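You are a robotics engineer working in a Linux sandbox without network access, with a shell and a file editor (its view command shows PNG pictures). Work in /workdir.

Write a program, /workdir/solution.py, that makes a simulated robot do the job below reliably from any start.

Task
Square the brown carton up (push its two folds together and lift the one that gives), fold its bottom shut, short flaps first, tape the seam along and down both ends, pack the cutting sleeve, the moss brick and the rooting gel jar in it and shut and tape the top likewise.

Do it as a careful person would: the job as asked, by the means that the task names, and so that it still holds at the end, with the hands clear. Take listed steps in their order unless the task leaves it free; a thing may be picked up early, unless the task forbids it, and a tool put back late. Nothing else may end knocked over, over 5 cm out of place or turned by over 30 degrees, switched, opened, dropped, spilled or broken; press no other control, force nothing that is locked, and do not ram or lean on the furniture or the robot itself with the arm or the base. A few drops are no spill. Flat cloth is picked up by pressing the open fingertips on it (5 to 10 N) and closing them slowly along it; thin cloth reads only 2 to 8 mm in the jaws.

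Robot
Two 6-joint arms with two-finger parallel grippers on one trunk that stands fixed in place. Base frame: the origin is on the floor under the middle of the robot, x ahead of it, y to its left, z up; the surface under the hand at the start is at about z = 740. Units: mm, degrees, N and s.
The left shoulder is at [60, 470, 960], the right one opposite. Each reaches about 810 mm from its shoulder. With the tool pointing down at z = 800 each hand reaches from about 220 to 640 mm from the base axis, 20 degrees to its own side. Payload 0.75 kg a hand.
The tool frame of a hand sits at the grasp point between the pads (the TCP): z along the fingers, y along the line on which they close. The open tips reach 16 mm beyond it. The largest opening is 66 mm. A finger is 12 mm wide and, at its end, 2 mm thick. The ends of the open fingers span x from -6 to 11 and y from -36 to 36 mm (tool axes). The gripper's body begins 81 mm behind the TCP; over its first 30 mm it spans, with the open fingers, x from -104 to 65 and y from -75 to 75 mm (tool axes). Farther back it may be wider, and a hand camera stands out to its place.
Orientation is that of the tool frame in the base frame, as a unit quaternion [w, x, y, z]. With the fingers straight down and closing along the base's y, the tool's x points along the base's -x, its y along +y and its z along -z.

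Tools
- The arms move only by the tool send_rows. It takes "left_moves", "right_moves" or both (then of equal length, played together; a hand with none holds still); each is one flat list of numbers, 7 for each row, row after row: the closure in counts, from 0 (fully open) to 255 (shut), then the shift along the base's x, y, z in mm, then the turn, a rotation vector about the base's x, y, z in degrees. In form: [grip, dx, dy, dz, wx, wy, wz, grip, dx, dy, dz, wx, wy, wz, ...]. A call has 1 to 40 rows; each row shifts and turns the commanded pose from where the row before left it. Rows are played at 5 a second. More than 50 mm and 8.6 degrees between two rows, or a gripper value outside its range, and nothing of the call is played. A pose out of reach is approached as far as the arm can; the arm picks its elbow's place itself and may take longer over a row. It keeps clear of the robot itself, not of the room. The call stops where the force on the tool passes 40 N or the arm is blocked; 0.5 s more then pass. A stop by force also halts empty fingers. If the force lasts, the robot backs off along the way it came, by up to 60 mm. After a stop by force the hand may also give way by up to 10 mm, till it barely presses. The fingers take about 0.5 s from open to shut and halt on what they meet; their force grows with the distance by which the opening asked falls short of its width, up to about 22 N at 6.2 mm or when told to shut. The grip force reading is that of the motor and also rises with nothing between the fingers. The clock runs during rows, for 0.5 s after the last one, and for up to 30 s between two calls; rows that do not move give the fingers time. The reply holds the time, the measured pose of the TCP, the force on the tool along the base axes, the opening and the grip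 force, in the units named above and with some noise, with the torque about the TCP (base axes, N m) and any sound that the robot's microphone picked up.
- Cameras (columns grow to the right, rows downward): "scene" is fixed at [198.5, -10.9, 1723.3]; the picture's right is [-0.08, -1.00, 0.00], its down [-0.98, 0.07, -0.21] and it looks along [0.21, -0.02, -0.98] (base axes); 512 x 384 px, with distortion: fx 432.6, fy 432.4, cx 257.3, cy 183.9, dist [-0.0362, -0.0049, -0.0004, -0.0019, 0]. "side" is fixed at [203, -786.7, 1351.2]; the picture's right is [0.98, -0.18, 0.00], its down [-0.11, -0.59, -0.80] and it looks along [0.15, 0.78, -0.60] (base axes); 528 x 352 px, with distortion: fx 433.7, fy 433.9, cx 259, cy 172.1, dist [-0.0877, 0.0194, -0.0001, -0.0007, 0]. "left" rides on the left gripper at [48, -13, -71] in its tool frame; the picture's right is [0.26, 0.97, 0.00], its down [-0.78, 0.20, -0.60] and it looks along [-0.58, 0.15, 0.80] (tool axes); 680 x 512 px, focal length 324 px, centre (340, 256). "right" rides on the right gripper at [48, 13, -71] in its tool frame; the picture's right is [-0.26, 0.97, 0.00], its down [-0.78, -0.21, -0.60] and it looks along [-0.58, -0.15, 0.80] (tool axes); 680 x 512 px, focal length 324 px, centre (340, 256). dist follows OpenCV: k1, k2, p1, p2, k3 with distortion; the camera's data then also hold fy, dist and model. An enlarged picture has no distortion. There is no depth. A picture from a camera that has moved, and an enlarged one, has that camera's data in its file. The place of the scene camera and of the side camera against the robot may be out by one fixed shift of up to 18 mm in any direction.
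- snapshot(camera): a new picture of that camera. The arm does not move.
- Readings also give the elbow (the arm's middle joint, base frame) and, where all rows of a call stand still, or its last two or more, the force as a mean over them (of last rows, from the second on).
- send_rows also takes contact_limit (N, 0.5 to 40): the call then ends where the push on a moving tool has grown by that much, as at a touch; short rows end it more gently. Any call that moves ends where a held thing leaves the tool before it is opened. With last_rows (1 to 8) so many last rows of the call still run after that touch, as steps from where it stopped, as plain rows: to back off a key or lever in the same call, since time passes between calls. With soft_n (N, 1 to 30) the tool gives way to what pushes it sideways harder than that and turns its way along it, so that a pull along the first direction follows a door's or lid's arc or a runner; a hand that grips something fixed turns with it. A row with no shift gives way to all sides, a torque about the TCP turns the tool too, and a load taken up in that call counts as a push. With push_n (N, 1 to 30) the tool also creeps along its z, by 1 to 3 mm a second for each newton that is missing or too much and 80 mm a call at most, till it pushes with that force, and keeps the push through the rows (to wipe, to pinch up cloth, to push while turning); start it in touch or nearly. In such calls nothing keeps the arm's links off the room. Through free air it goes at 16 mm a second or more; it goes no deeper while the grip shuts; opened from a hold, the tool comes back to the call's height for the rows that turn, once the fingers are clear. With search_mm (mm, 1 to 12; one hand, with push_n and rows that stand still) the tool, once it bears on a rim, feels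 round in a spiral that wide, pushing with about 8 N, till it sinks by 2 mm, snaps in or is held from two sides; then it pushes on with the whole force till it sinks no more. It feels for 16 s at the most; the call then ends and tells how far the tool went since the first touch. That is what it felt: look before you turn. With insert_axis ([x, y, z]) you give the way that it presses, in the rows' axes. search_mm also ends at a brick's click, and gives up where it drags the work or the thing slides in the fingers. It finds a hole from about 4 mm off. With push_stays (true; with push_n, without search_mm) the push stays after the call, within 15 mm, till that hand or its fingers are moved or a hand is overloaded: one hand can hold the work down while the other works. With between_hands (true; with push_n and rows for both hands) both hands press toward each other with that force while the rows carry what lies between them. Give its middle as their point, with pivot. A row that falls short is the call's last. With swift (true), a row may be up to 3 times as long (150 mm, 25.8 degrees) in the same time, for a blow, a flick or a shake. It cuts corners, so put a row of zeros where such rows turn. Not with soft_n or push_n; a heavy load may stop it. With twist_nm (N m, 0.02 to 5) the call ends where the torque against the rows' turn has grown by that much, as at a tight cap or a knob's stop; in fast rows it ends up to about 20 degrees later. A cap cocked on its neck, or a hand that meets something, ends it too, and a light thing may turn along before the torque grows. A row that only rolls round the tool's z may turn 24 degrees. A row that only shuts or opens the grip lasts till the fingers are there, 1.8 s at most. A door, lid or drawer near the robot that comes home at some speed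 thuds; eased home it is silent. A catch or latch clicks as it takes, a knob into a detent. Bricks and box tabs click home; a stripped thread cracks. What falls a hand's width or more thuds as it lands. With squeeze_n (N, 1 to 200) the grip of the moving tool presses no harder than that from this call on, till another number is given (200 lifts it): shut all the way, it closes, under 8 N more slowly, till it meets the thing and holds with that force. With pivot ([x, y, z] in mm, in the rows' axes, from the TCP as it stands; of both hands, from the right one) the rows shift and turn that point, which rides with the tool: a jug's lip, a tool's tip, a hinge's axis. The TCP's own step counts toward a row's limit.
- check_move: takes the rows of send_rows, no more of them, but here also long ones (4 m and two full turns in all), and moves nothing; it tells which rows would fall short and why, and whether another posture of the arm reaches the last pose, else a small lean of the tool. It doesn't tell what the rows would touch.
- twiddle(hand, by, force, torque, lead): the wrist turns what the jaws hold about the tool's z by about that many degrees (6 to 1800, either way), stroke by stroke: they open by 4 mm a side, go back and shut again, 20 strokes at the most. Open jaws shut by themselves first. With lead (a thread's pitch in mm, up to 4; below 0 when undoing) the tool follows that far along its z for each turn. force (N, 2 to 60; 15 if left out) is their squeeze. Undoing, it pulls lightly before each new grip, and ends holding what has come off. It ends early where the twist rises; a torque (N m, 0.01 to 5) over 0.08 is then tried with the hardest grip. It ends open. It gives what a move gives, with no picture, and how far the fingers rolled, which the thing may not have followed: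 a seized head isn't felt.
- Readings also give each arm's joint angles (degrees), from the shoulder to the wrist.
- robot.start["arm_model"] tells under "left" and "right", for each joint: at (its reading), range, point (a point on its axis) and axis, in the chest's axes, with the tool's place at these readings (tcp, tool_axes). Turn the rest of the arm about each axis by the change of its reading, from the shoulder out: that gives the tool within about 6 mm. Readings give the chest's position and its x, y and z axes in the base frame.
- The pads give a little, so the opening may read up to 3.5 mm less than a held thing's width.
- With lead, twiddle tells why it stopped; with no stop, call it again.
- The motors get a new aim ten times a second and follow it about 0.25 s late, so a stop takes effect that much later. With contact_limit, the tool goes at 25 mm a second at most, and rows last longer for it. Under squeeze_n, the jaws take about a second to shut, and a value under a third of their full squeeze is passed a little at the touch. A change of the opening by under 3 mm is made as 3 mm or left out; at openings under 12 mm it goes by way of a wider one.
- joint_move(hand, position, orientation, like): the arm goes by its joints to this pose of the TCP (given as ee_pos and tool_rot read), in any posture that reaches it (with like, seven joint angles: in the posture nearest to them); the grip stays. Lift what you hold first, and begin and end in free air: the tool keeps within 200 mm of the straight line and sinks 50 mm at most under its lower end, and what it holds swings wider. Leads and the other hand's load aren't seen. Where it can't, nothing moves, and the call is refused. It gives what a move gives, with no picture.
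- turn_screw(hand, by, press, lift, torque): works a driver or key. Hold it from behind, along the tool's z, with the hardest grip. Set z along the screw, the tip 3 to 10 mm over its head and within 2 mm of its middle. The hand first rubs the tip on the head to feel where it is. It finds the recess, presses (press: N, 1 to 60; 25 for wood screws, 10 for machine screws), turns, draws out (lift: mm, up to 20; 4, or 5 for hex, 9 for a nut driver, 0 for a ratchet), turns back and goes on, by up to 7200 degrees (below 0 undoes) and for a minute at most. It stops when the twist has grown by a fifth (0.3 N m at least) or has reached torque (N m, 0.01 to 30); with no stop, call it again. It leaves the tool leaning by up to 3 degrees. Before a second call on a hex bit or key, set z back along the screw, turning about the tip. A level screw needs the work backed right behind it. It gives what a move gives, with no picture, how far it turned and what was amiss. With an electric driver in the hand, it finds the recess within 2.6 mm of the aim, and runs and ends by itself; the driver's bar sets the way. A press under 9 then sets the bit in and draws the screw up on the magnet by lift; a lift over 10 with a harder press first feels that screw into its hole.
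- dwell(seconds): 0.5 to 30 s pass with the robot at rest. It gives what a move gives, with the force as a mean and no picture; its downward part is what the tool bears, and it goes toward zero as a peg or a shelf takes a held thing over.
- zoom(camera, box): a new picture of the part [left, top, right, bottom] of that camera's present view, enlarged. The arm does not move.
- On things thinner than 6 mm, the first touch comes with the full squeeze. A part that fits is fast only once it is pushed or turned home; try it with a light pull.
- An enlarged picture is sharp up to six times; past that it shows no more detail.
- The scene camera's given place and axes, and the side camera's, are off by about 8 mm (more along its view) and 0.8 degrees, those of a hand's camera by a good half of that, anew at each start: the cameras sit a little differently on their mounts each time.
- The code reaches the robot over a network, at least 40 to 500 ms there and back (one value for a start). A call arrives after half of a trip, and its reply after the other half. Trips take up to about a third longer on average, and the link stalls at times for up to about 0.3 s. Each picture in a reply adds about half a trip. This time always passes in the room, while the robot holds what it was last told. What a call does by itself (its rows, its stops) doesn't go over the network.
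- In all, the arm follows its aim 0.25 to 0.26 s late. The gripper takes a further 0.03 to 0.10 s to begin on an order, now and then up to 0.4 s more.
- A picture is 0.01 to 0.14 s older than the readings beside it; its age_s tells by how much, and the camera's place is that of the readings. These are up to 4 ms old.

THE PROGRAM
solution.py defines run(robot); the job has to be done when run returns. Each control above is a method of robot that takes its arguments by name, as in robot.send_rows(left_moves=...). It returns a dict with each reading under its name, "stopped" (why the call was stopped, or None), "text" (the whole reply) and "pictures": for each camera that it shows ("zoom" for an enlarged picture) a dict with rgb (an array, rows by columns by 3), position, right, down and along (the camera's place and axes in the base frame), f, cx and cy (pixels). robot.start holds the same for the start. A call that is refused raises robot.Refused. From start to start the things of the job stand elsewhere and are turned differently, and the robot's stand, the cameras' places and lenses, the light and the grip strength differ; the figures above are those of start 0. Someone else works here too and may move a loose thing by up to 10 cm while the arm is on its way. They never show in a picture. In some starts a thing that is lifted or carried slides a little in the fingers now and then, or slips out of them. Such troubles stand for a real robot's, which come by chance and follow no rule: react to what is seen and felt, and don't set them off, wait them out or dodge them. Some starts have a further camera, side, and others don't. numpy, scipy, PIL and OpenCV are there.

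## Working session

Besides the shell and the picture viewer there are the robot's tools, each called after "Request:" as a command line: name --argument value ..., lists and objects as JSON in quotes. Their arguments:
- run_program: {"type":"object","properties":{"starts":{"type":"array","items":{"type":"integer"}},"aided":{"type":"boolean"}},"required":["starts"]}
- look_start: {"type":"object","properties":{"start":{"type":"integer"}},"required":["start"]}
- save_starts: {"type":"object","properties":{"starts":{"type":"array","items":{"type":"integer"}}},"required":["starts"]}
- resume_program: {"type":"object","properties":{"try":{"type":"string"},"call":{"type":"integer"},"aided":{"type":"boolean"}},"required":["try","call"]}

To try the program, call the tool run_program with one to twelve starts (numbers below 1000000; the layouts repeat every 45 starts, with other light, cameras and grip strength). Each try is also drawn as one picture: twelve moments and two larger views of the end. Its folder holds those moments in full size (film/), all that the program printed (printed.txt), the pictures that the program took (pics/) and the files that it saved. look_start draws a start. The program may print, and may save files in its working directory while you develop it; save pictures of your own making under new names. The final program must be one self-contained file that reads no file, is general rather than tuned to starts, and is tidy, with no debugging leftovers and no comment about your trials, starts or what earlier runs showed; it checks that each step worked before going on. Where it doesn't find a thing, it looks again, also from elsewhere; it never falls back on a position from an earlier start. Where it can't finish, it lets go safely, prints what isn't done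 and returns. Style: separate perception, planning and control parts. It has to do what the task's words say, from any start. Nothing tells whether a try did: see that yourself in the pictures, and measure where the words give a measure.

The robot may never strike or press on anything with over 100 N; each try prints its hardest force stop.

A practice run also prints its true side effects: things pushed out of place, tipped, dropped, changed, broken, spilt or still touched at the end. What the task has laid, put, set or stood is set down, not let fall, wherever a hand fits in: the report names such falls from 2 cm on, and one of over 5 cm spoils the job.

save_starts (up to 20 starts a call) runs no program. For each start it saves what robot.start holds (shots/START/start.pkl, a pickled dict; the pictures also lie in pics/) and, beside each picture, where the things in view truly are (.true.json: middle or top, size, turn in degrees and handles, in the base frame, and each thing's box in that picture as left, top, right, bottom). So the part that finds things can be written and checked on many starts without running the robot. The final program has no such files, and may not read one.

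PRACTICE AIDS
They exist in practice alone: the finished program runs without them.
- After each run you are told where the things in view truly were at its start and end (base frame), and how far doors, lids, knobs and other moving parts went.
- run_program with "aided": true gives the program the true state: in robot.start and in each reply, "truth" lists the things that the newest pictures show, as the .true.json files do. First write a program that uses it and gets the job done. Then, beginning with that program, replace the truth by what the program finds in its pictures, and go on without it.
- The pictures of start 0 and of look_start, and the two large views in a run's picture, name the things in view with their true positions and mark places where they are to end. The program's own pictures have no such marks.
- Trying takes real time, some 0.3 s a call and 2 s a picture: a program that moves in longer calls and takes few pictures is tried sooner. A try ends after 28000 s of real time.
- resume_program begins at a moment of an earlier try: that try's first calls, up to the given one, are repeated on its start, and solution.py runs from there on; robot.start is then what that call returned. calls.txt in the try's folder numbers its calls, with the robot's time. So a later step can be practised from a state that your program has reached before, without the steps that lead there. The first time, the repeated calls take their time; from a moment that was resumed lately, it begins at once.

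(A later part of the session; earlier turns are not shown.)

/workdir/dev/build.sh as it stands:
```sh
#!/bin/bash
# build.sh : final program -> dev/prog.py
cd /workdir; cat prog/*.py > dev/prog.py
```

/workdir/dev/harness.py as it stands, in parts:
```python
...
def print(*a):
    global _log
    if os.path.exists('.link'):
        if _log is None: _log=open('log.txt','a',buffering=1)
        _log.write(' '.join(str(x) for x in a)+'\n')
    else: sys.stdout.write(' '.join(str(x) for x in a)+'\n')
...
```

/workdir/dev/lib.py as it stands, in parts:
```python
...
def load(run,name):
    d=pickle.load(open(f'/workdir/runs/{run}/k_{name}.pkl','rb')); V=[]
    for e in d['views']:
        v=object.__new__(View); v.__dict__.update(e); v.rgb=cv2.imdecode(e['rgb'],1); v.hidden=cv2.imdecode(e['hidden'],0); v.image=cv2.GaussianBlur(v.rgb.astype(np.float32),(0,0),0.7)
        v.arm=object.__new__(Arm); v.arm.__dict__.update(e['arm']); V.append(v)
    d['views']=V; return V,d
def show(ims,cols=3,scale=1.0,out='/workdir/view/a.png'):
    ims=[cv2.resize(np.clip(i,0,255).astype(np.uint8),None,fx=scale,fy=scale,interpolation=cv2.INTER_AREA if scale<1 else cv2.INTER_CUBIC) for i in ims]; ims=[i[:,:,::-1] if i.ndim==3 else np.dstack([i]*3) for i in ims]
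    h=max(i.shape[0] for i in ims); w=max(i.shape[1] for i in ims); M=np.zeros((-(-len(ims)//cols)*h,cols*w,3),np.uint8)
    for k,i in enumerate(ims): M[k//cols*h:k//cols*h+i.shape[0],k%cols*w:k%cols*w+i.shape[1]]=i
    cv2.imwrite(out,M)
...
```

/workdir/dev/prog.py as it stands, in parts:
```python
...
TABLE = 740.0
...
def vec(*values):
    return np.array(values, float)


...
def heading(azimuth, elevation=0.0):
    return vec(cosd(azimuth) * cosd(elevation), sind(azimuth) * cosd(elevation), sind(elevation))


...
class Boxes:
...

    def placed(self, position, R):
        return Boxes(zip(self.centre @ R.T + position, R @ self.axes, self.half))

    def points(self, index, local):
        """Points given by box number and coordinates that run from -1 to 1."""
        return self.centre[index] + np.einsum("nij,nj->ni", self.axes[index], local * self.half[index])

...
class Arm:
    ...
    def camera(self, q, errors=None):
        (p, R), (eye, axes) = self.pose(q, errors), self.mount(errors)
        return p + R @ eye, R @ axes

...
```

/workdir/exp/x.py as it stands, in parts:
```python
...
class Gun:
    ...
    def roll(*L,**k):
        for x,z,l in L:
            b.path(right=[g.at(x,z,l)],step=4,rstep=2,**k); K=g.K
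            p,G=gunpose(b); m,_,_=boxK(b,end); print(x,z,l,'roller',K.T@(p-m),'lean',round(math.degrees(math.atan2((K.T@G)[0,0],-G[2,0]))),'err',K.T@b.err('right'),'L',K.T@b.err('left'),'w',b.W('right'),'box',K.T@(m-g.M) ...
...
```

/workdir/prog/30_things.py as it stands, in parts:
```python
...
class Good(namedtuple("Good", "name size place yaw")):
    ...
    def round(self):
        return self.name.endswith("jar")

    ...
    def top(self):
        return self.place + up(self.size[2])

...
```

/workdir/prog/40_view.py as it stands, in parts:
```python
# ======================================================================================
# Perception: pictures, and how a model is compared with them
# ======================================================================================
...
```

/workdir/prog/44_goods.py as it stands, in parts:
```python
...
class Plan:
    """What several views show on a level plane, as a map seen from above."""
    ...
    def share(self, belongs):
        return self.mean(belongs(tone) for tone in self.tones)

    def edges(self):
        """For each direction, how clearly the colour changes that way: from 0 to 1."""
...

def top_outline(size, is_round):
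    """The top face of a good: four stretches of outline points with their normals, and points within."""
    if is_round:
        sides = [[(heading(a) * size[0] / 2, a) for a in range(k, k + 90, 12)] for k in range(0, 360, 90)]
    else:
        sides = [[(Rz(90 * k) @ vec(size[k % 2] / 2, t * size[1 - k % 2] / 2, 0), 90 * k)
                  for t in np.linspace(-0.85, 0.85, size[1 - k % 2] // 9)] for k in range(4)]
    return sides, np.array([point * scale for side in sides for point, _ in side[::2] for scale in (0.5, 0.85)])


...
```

View /workdir/view/a.png

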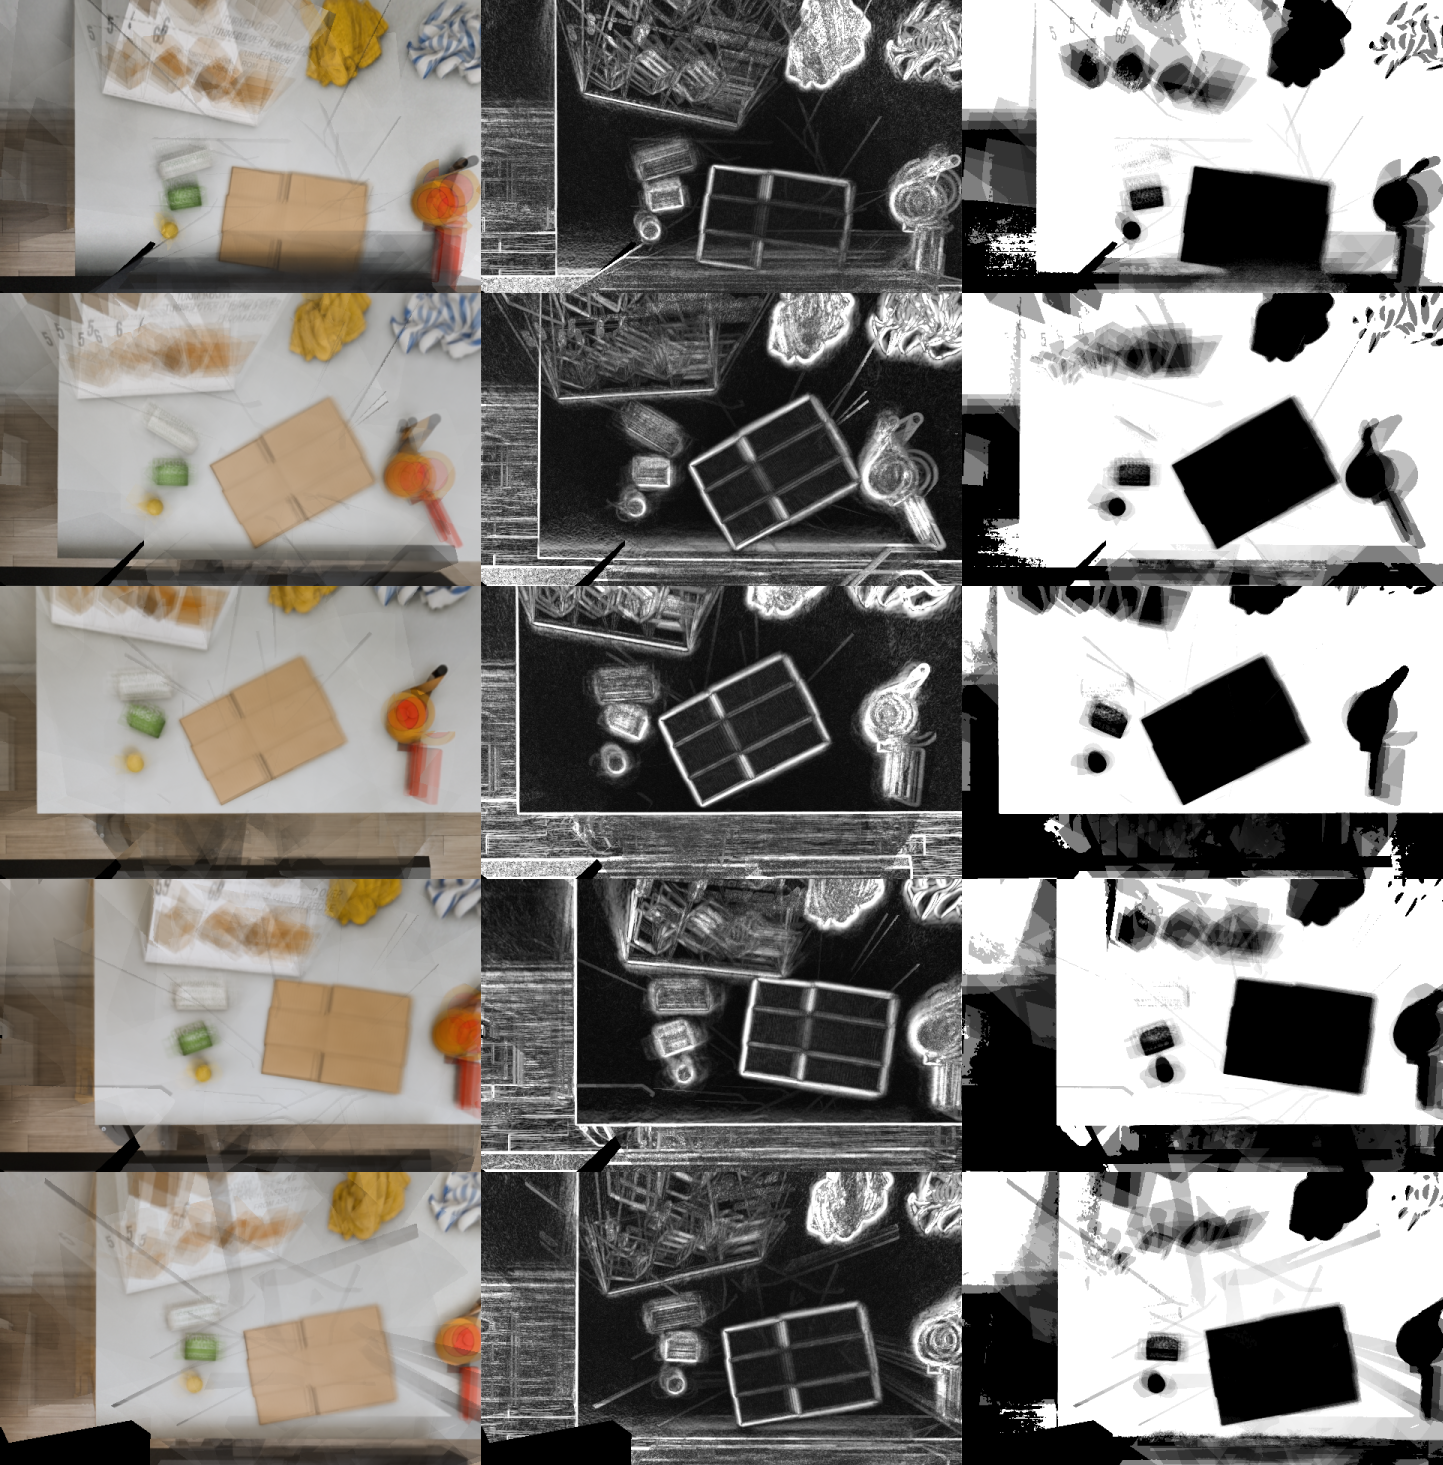

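```bash
cd /workdir/dev && cat > t_over.py <<'E'
from lib import *
import json
ims=[]
for s in range(45):
    st=pickle.load(open(f'/workdir/shots/{s}/start.pkl','rb')); p=st['pictures']['scene']
    xs=np.arange(850,100,-5.); ys=np.arange(600,-800,-5.)
    P=np.stack(np.meshgrid(xs,ys,[740.],indexing='ij'),-1)[:,:,0]
    L=(P-np.array(p['position']))@np.c_[p['right'],p['down'],p['along']]
    uv=L[...,:2]/L[...,2:]; r2=(uv**2).sum(-1,keepdims=True); k=p.get('dist') or [0,0]; uv=uv*(1+k[0]*np.minimum(r2,1)+k[1]*np.minimum(r2,1)**2)
    im=cv2.remap(p['rgb'],(uv*p['f']+[p['cx'],p['cy']]).astype(np.float32),None,cv2.INTER_LINEAR)
    c=lambda x,y:(int((600-y)/5),int((850-x)/5))
    cv2.circle(im,c(370,-20),27,(0,0,255),1); cv2.rectangle(im,c(510,360),c(300,220),(0,200,255),1); cv2.putText(im,str(s),(2,12),0,0.45,(255,0,0),1)
    ims.append(im)
show(ims,6,1.0)
E
python t_over.py
```

```text
Traceback (most recent call last):
  File "/workdir/dev/t_over.py", line 9, in <module>
    uv=L[...,:2]/L[...,2:]; r2=(uv**2).sum(-1,keepdims=True); k=p.get('dist') or [0,0]; uv=uv*(1+k[0]*np.minimum(r2,1)+k[1]*np.minimum(r2,1)**2)
                                                                ^^^^^^^^^^^^^^^^^^^^^^
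ValueError: The truth value of an array with more than one element is ambiguous. Use a.any() or a.all()
```

View /workdir/view/a.png

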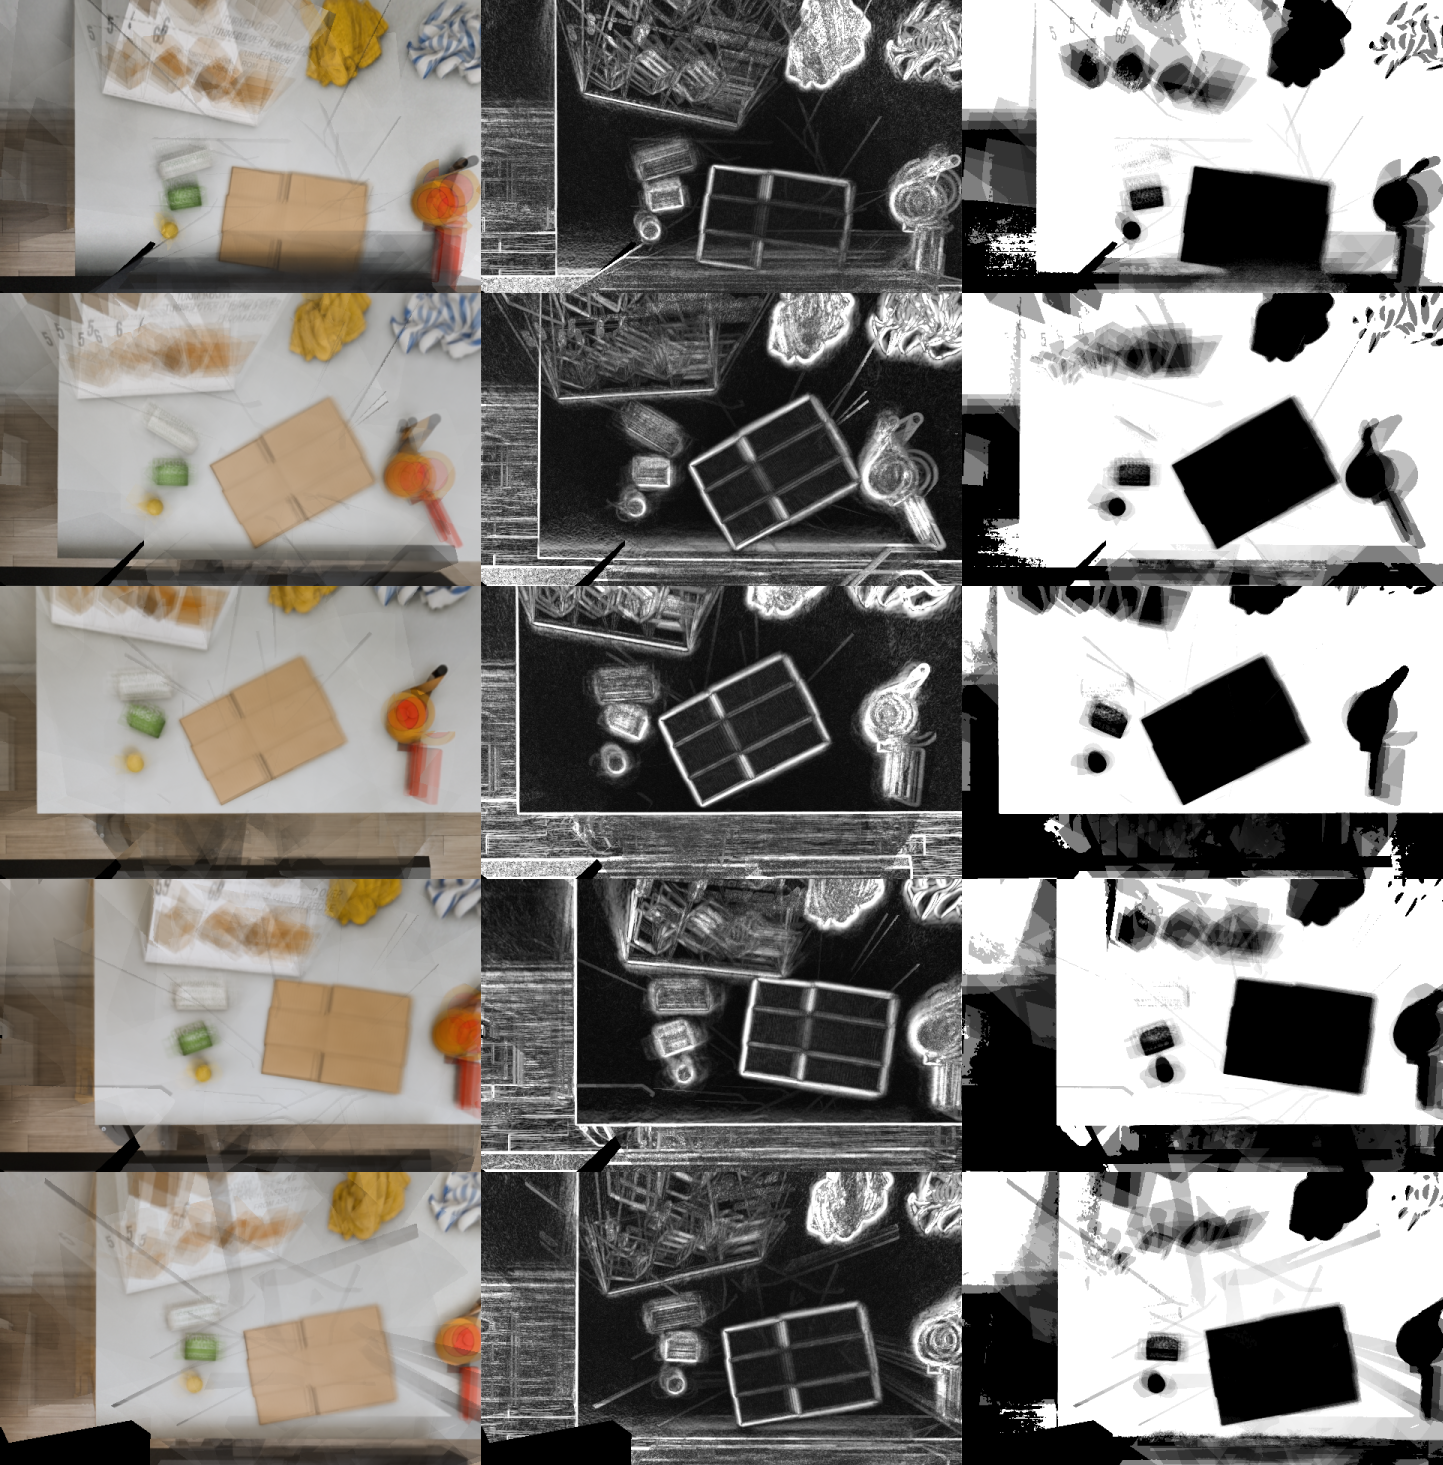

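```bash
cd /workdir/dev && sed -i "s/k=p.get('dist') or \[0,0\]/k=p.get('dist',[0,0])/" t_over.py && python t_over.py && echo ok
```

```text
ok
```

View /workdir/view/a.png

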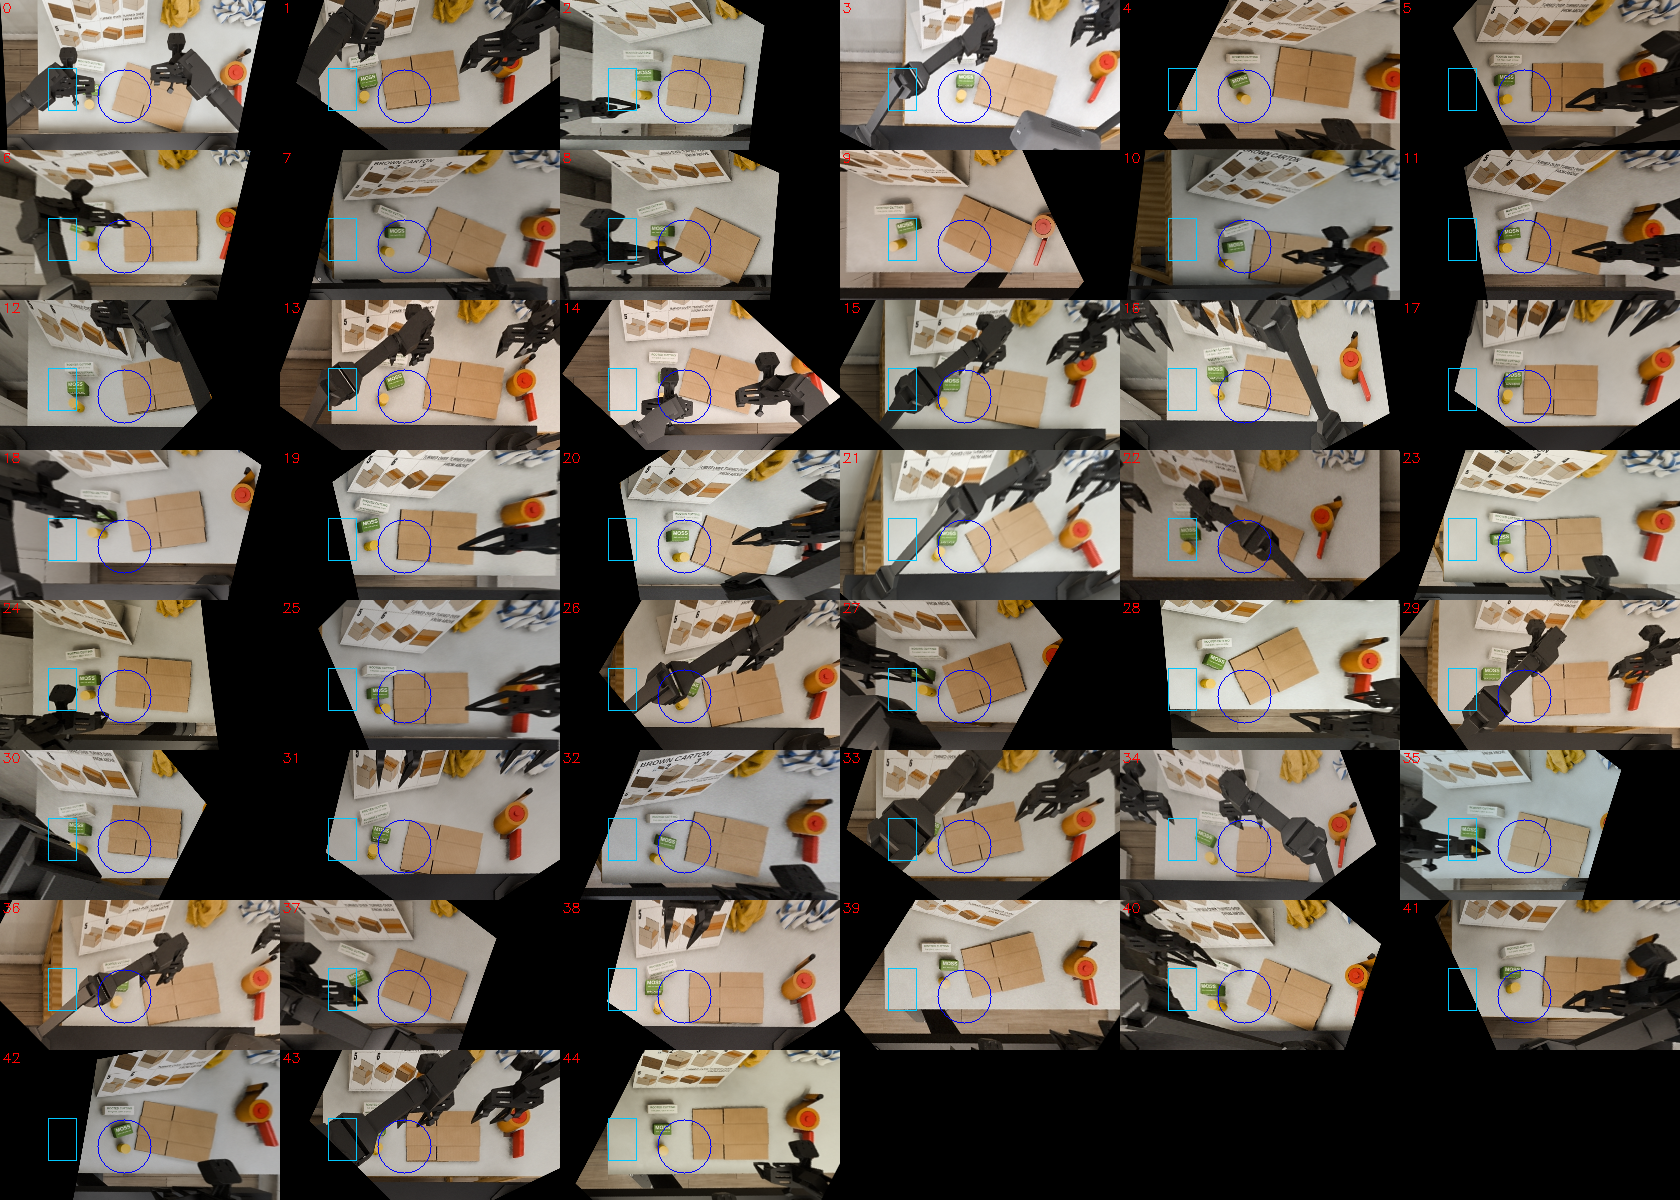

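```bash
cd /workdir
python - <<'E'
p='prog/44_goods.py'; s=open(p).read()
s=s.replace('''def top_outline(size, is_round):''','''def find_bounds(views):
    """Where the free table top ends: at its near and left edge, and at the foot of the leaflet.

    Each bound is a straight border with bare table on one side, given by its middle and the way it faces.
    """
    plan = Plan(views, vec(480, 130, TABLE), 480)
    edges, bare, (x, y, _) = plan.edges(), plan.share(is_grey), np.moveaxis(plan.points, -1, 0)

    def rate(facing, length, allowed):
        normal = heading(facing)[:2]
        inside = np.roll(bare, np.round(normal * 7).astype(int), axis=(0, 1))
        evidence = cv2.dilate(edges[round(facing / Plan.TURN) % len(edges)], np.ones((3, 3))) * inside
        half = int(length / 2 / Plan.CELL)
        line = np.zeros((2 * half + 1,) * 2, np.float32)
        cv2.line(line, *(np.round(half + s * half * normal * (1, -1)).astype(int).tolist() for s in (-1, 1)), 1)
        score = cv2.filter2D(evidence.astype(np.float32), -1, line / line.sum(), borderType=cv2.BORDER_CONSTANT) * allowed
        return score.max(), Bound(plan.points.reshape(-1, 3)[score.argmax()], facing)

    return [max((rate(facing + turn, length, allowed) for turn in range(-20, 21, 2)), key=lambda found: found[0])
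            for facing, length, allowed in ((180, 400, x < 360), (90, 300, y > 280), (0, 420, (x > 520) & (x < 860)))]


def top_outline(size, is_round):''')
open(p,'w').write(s)
p='prog/30_things.py'; s=open(p).read()
s=s.rstrip('\n')+'''


class Bound(namedtuple("Bound", "middle facing")):
    """A straight border of the free table top."""

    def room(self, points):
        """How far these points lie inside it."""
        return (self.middle - points) @ heading(self.facing)


'''
open(p,'w').write(s)
E
dev/build.sh; cd dev; cat > t_table.py <<'E'
from lib import *
for run in ['064_start10','064_start21','064_start28','064_start4','064_start36']:
    V,d=load(run,'goods'); C,_=load(run,'calibration')
    for v in C: v.eye,v.axes=v.arm.camera(v.q)
    t=d['truth']['carton leaflet']; f=vec(*t['centre'])-96*heading(t['yaw']+90)
    for W in (V+C,V):
        t0=time.time(); print([(round(float(s),2),b.middle[:2].tolist(),b.facing) for s,b in find_bounds(W)],f[:2],t['yaw']+90,round(time.time()-t0,1))
E
python t_table.py
```

```text
[(0.36, [210.0, 268.0], 176), (0.81, [438.0, 340.0], 90), (0.57, [598.0, 62.0], -12)] [596.1  60. ] -12.0 2.2
[(0.31, [220.0, 364.0], 178), (0.85, [450.0, 340.0], 90), (0.65, [596.0, 60.0], -12)] [596.1  60. ] -12.0 0.7
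[(0.66, [182.0, 186.0], 180), (0.86, [440.0, 386.0], 90), (0.58, [620.0, 130.0], 4)] [617.2 129.3] 4.0 1.9
[(0.6, [180.0, -166.0], 180), (0.87, [442.0, 386.0], 90), (0.6, [622.0, 124.0], 4)] [617.2 129.3] 4.0 0.7
[(0.89, [282.0, 88.0], 180), (0.89, [440.0, 442.0], 90), (0.64, [756.0, 196.0], -10)] [746.5 189.7] -10.0 1.9
[(0.92, [284.0, 84.0], 180), (0.9, [440.0, 442.0], 90), (0.63, [756.0, 194.0], -10)] [746.5 189.7] -10.0 0.7
[(0.86, [236.0, 76.0], 180), (0.88, [492.0, 288.0], 90), (0.53, [654.0, -42.0], -6)] [642.5 -53. ] -6.0 1.9
[(0.89, [234.0, -112.0], 180), (0.89, [454.0, 288.0], 90), (0.64, [652.0, -54.0], -4)] [642.5 -53. ] -6.0 0.7
[(0.58, [182.0, -60.0], 180), (0.84, [408.0, 284.0], 90), (0.46, [614.0, -2.0], 14)] [610.5   5.4] 13.0 1.9
[(0.44, [182.0, -150.0], 178), (0.85, [406.0, 284.0], 90), (0.49, [614.0, -4.0], 14)] [610.5   5.4] 13.0 0.7
```

```bash
cd /workdir && for r in 022 023 024; do echo "== $r"; (cat runs/${r}_start43/log.txt 2>/dev/null || cat runs/${r}_start43/printed.txt) | cut -c1-150 | sed 's/ sleeve.*//; s/ brick.*//' | head -34; done
```

```text
== 022
    baw=178 carton[430, -145, 742] y-90 t0 lw=2 gun[470, -560, 769] y0 t0
[1] l want [430.  -48.1 928.4] err [-0.1  1.3 -1.8] rot [ 0.6  0.1 -0. ] F [-10.6  12.5  -2. ] w 66.0
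[1] r want [ 430.  -389.9  928.4] err [-1.4  0.9 -1.4] rot [-0.4  0.2  0. ] F [-7.9  0.9 -1. ] w 66.0
[3] l want [430.  -48.1 928.4] err [0.1 0.  0.7] rot [-0.1 -0.  -0.1] F [ 11.3 -14.1   0.3] w 66.0
[3] r want [ 430.  -389.9  928.4] err [ 2.1 -0.2 -0.8] rot [ 0.2 -0.3 -0.2] F [ 7.2 -0.8 -0.4] w 66.0
[4] l want [430.  -51.1 788.4] err [ 0.6 -0.3  2.9] rot [-0.2  0.   0. ] F [ 2.  -2.6  1.9] w 66.0
[4] r want [ 430.  -389.9  788.4] err [1.6 0.9 2. ] rot [ 0.2 -0.7 -0. ] F [ 2.1 -0.1  4.4] w 66.0
[6] l want [430.  -51.1 788.4] err [ 0.4 -0.3 -0.4] rot [-0.1  0.   0.1] F [-1.1  2.2  2.1] w 66.0
[6] r want [ 430.  -389.9  788.4] err [ 0.6 -0.   0.6] rot [-0.   0.6  0.1] F [-1.7  0.8 -3.1] w 66.0
[8] l want [430.  -51.1 758.4] err [-0.3 -1.2  9.1] rot [-0.4  0.3  0.4] F [-10.9  14.7  14.8] w 66.0
[8] r want [ 430.  -389.9  775.4] err [ 4.  -0.   2.3] rot [-0.  -0.3  0.2] F [-1.8 -0.5  3. ] w 66.0
tips [429.4 -29.4 738.9] [ 434.2 -413.1  749.3]
touch [431.5 -31.6 738.9] [ 433.7 -405.6  747.9] [-14.7  21.9  13.6] [ -6.4 -11.3   6.8]
    baw=178 carton[431, -144, 742] y-90 t0 lw=2 gun[470, -560, 769] y0 t0
tips [431.5 -31.6 738.9] [ 433.2 -403.5  774.9] [-14.9  20.9  14.3] [ 0.7 -9.4 -4.6]
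    baw=178 carton[431, -144, 749] y-90 t4 lw=2 gun[470, -560, 769] y0 t0
tips [431.6 -31.6 738.9] [ 433.8 -401.1  775.5] [-14.   19.5  13.8] [ -1.8 -14.4  -3.1]
    baw=168 carton[431, -144, 742] y-90 t0 lw=12 gun[470, -560, 769] y0 t0
[11] l want [430.  -55.1 758.4] err [1.6 0.4 9. ] rot [-0.1 -0.2  0.3] F [-14.   19.5  13.8] w 66.0
[11] r want [ 430.  -361.9  805.4] err [  3.9 -15.5  -1.9] rot [-1.1 -0.  -0.4] F [ -1.8 -14.4  -3.1] w 66.0
== saved open call 11
== 023
    baw=168 carton[431, -144, 742] y-90 t0 lw=12 gun[470, -560, 769] y0 t0
    baw=166 carton[431, -144, 742] y-90 t0 lw=14 gun[470, -560, 769] y0 t0
[441.9 -32.  749.8]
[13] l want [430.  -21.1 741.7] err [11.4  0.2 19.6] rot [-0.9 -2.4 -0.2] F [ 4.2  3.3 10.3] w 4.9
    baw=163 carton[442, -140, 745] y-92 t2 lw=17 gun[470, -560, 769] y0 t0
22 22.0 tip [ 3.3  2.9 -3.1] err [  3.8 -17.1  -1.9] [ -1.  -13.6  -3.2] L [442.8 -31.5 750.3] [2. 4. 9.]
    baw=158 carton[442, -140, 745] y-93 t2 ftf=1 lw=22 gun[470, -560, 769] y0 t0
30 30.2 tip [ 4.2  2.1 -3.4] err [  4.5 -17.4  -0.3] [ -1.5 -13.5  -1. ] L [443.5 -30.8 750.1] [1.3 5.4 8.8]
    baw=150 carton[443, -140, 745] y-93 t2 ftf=1 lw=30 gun[470, -560, 769] y0 t0
40 36.6 tip [ 1.8 11.9  0.2] err [  2.2 -10.4  -3. ] [-0.1 -7.3 -5.8] L [444.3 -31.  751.2] [-0.4  8.4 10.3]
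    baw=143 carton[443, -133, 742] y-93 t0 ftf=1 lw=37 gun[470, -560, 769] y0 t0
55 51.9 tip [4.4 9.8 0.1] err [  4.7 -10.9   0.3] [ 0.1 -7.3 -2.1] L [446.5 -29.9 753.1] [-0.5 11.5 11.7]
    baw=128 carton[445, -135, 742] y-94 t0 ftf=1 lw=52 gun[470, -560, 769] y0 t0
70 68.2 tip [6.4 7.3 0.6] err [ 6.3 -8.7  4.9] [-0.1 -6.9  1.7] L [448.3 -28.5 754. ] [1.4 8.7 5.6]
    baw=112 carton[446, -138, 742] y-94 t0 ftf=1 lw=68 gun[470, -560, 769] y0 t0
80 80.4 tip [6.2 4.6 0.9] err [ 5.9 -5.7  8.3] [-5.8 -7.   8. ] L [448.5 -28.2 753.3] [1.8 8.3 9.1]
    baw=100 carton[445, -141, 742] y-94 t0 ftf=1 lw=80 gun[470, -560, 769] y0 t0
90 93.6 tip [ 6.6 -0.4  1.1] err [ 6.2 -2.1  9.2] [-4.5 -5.6  9.1] L [445.5 -29.7 752. ] [1.9 4.8 4.4]
    baw=86 carton[442, -146, 742] y-94 t0 ftf=1 lw=94 gun[470, -560, 769] y0 t0
== saved up call 20
90 91.8 tip [ 5.1 -2.1  1.3] err [ 4.9 -1.8  5. ] [9.1 1.5 3.7]
85 85.1 tip [ 3.4 -2.   1.4] err [ 3.4 -1.9  2.1] [7.  2.3 1.9]
80 78.5 tip [ 2.1 -2.1  1.2] err [ 2.3 -1.9 -1.6] [ 9.1  1.8 -1.1]
70 68.3 tip [ 1.  -1.   1.9] err [ 1.2 -1.1 -1.7] [10.9  1.4 -1.9]
60 43.0 tip [ 3.  29.7 29.9] err [ 3.  -0.9  0.2] [4.1 1.5 0.7]
50 36.6 tip [ 2.9 19.1 28.2] err [ 2.9 -0.9  0.7] [ 0.5 -0.2  2.2]
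40 36.6 tip [ 1.4  1.  10.9] err [ 1.4 -0.4  1.8] [2.3 0.  4.1]
    baw=143 carton[442, -145, 742] y-94 t0 ftf=1 lw=37 gun[470, -560, 769] y0 t0
    baw=143 carton[442, -145, 742] y-94 t0 ftf=1 lw=37 gun[470, -560, 769] y0 t0
    baw=144 carton[442, -145, 742] y-94 t0 ftf=1 lw=36 gun[470, -560, 769] y0 t0
== 024
    baw=86 carton[442, -146, 742] y-94 t0 ftf=1 lw=94
    baw=85 carton[440, -146, 742] y-93 t0 ftf=1 lw=95
    baw=84 carton[440, -146, 742] y-93 t0 ftf=1 lw=96
[22] r want [ 431.  -210.1  893.4] err [ 5.2  3.9 18.6] rot [ 1.9 -1.7 -0.2] F [-6.5 -4.8 14.1] w 66.0
[ 0.2 35.2 19.2]
100 100.4 tip [0.8 0.8 0.9] err [0.8 1.8 8.8] [-9.5 -6.7  6.6]
    baw=80 carton[440, -146, 742] y-93 t0 ftf=1 lw=100
110 110.6 tip [2.4 0.6 0.9] err [2.4 2.  8.3] [-6.5 -4.7  5.5]
    baw=69 carton[440, -146, 742] y-93 t0 ftf=1 lw=111
120 120.4 tip [3.3 0.4 0.8] err [3.3 1.3 8.3] [-6.7 -4.8  4.1]
    baw=60 carton[440, -146, 742] y-93 t0 ftf=1 lw=120
130 132.2 tip [ 2.7 -4.2  1.2] err [2.7 0.1 5.4] [-8.  -6.5  2.1]
    baw=48 carton[438, -151, 742] y-93 t0 ftf=1 lw=132
140 135.0 tip [7.9 6.8 0.2] err [ 7.9 -2.1 17.9] [ -9.5 -13.5  14.2]
    baw=45 carton[443, -141, 742] y-94 t0 ftf=1 lw=135
150 135.0 tip [13.3 20.9  0.5] err [13.3 -3.  39.6] [-14.6 -19.9  28.5]
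    baw=45 carton[449, -127, 742] y-94 t0 ftf=1 lw=135
140 135.0 tip [ 3.5 10.3  1.1] err [3.5 1.4 7.8] [ 8.6 10.6  0.9]
130 128.4 tip [2.  2.8 1.2] err [ 2.  -0.5  0.9] [ 8.2  9.3 -1.4]
120 118.6 tip [1.6 3.2 1.4] err [1.6 0.  0.2] [8.8 8.9 0.2]
110 108.8 tip [1.3 3.3 1.6] err [ 1.3  0.3 -0.4] [ 9.8  7.2 -0.6]
100 97.7 tip [2.3 5.4 1.6] err [ 2.3 -0.5 -0.4] [9.2 6.4 0.9]
90 89.1 tip [1.8 0.7 2. ] err [ 1.8 -1.7 -1. ] [8.7 5.9 0.1]
80 81.4 tip [ 2.  -4.4  1.5] err [ 2.  -0.8 -0.9] [9.7 5.4 0. ]
    baw=99 carton[438, -145, 742] y-94 t0 ftf=1 lw=81 rw=81
    baw=99 carton[438, -145, 742] y-94 t0 ftf=1 lw=81 rw=81
    baw=99 carton[438, -145, 742] y-94 t0 ftf=1 lw=81 rw=81
== saved sq call 40
```

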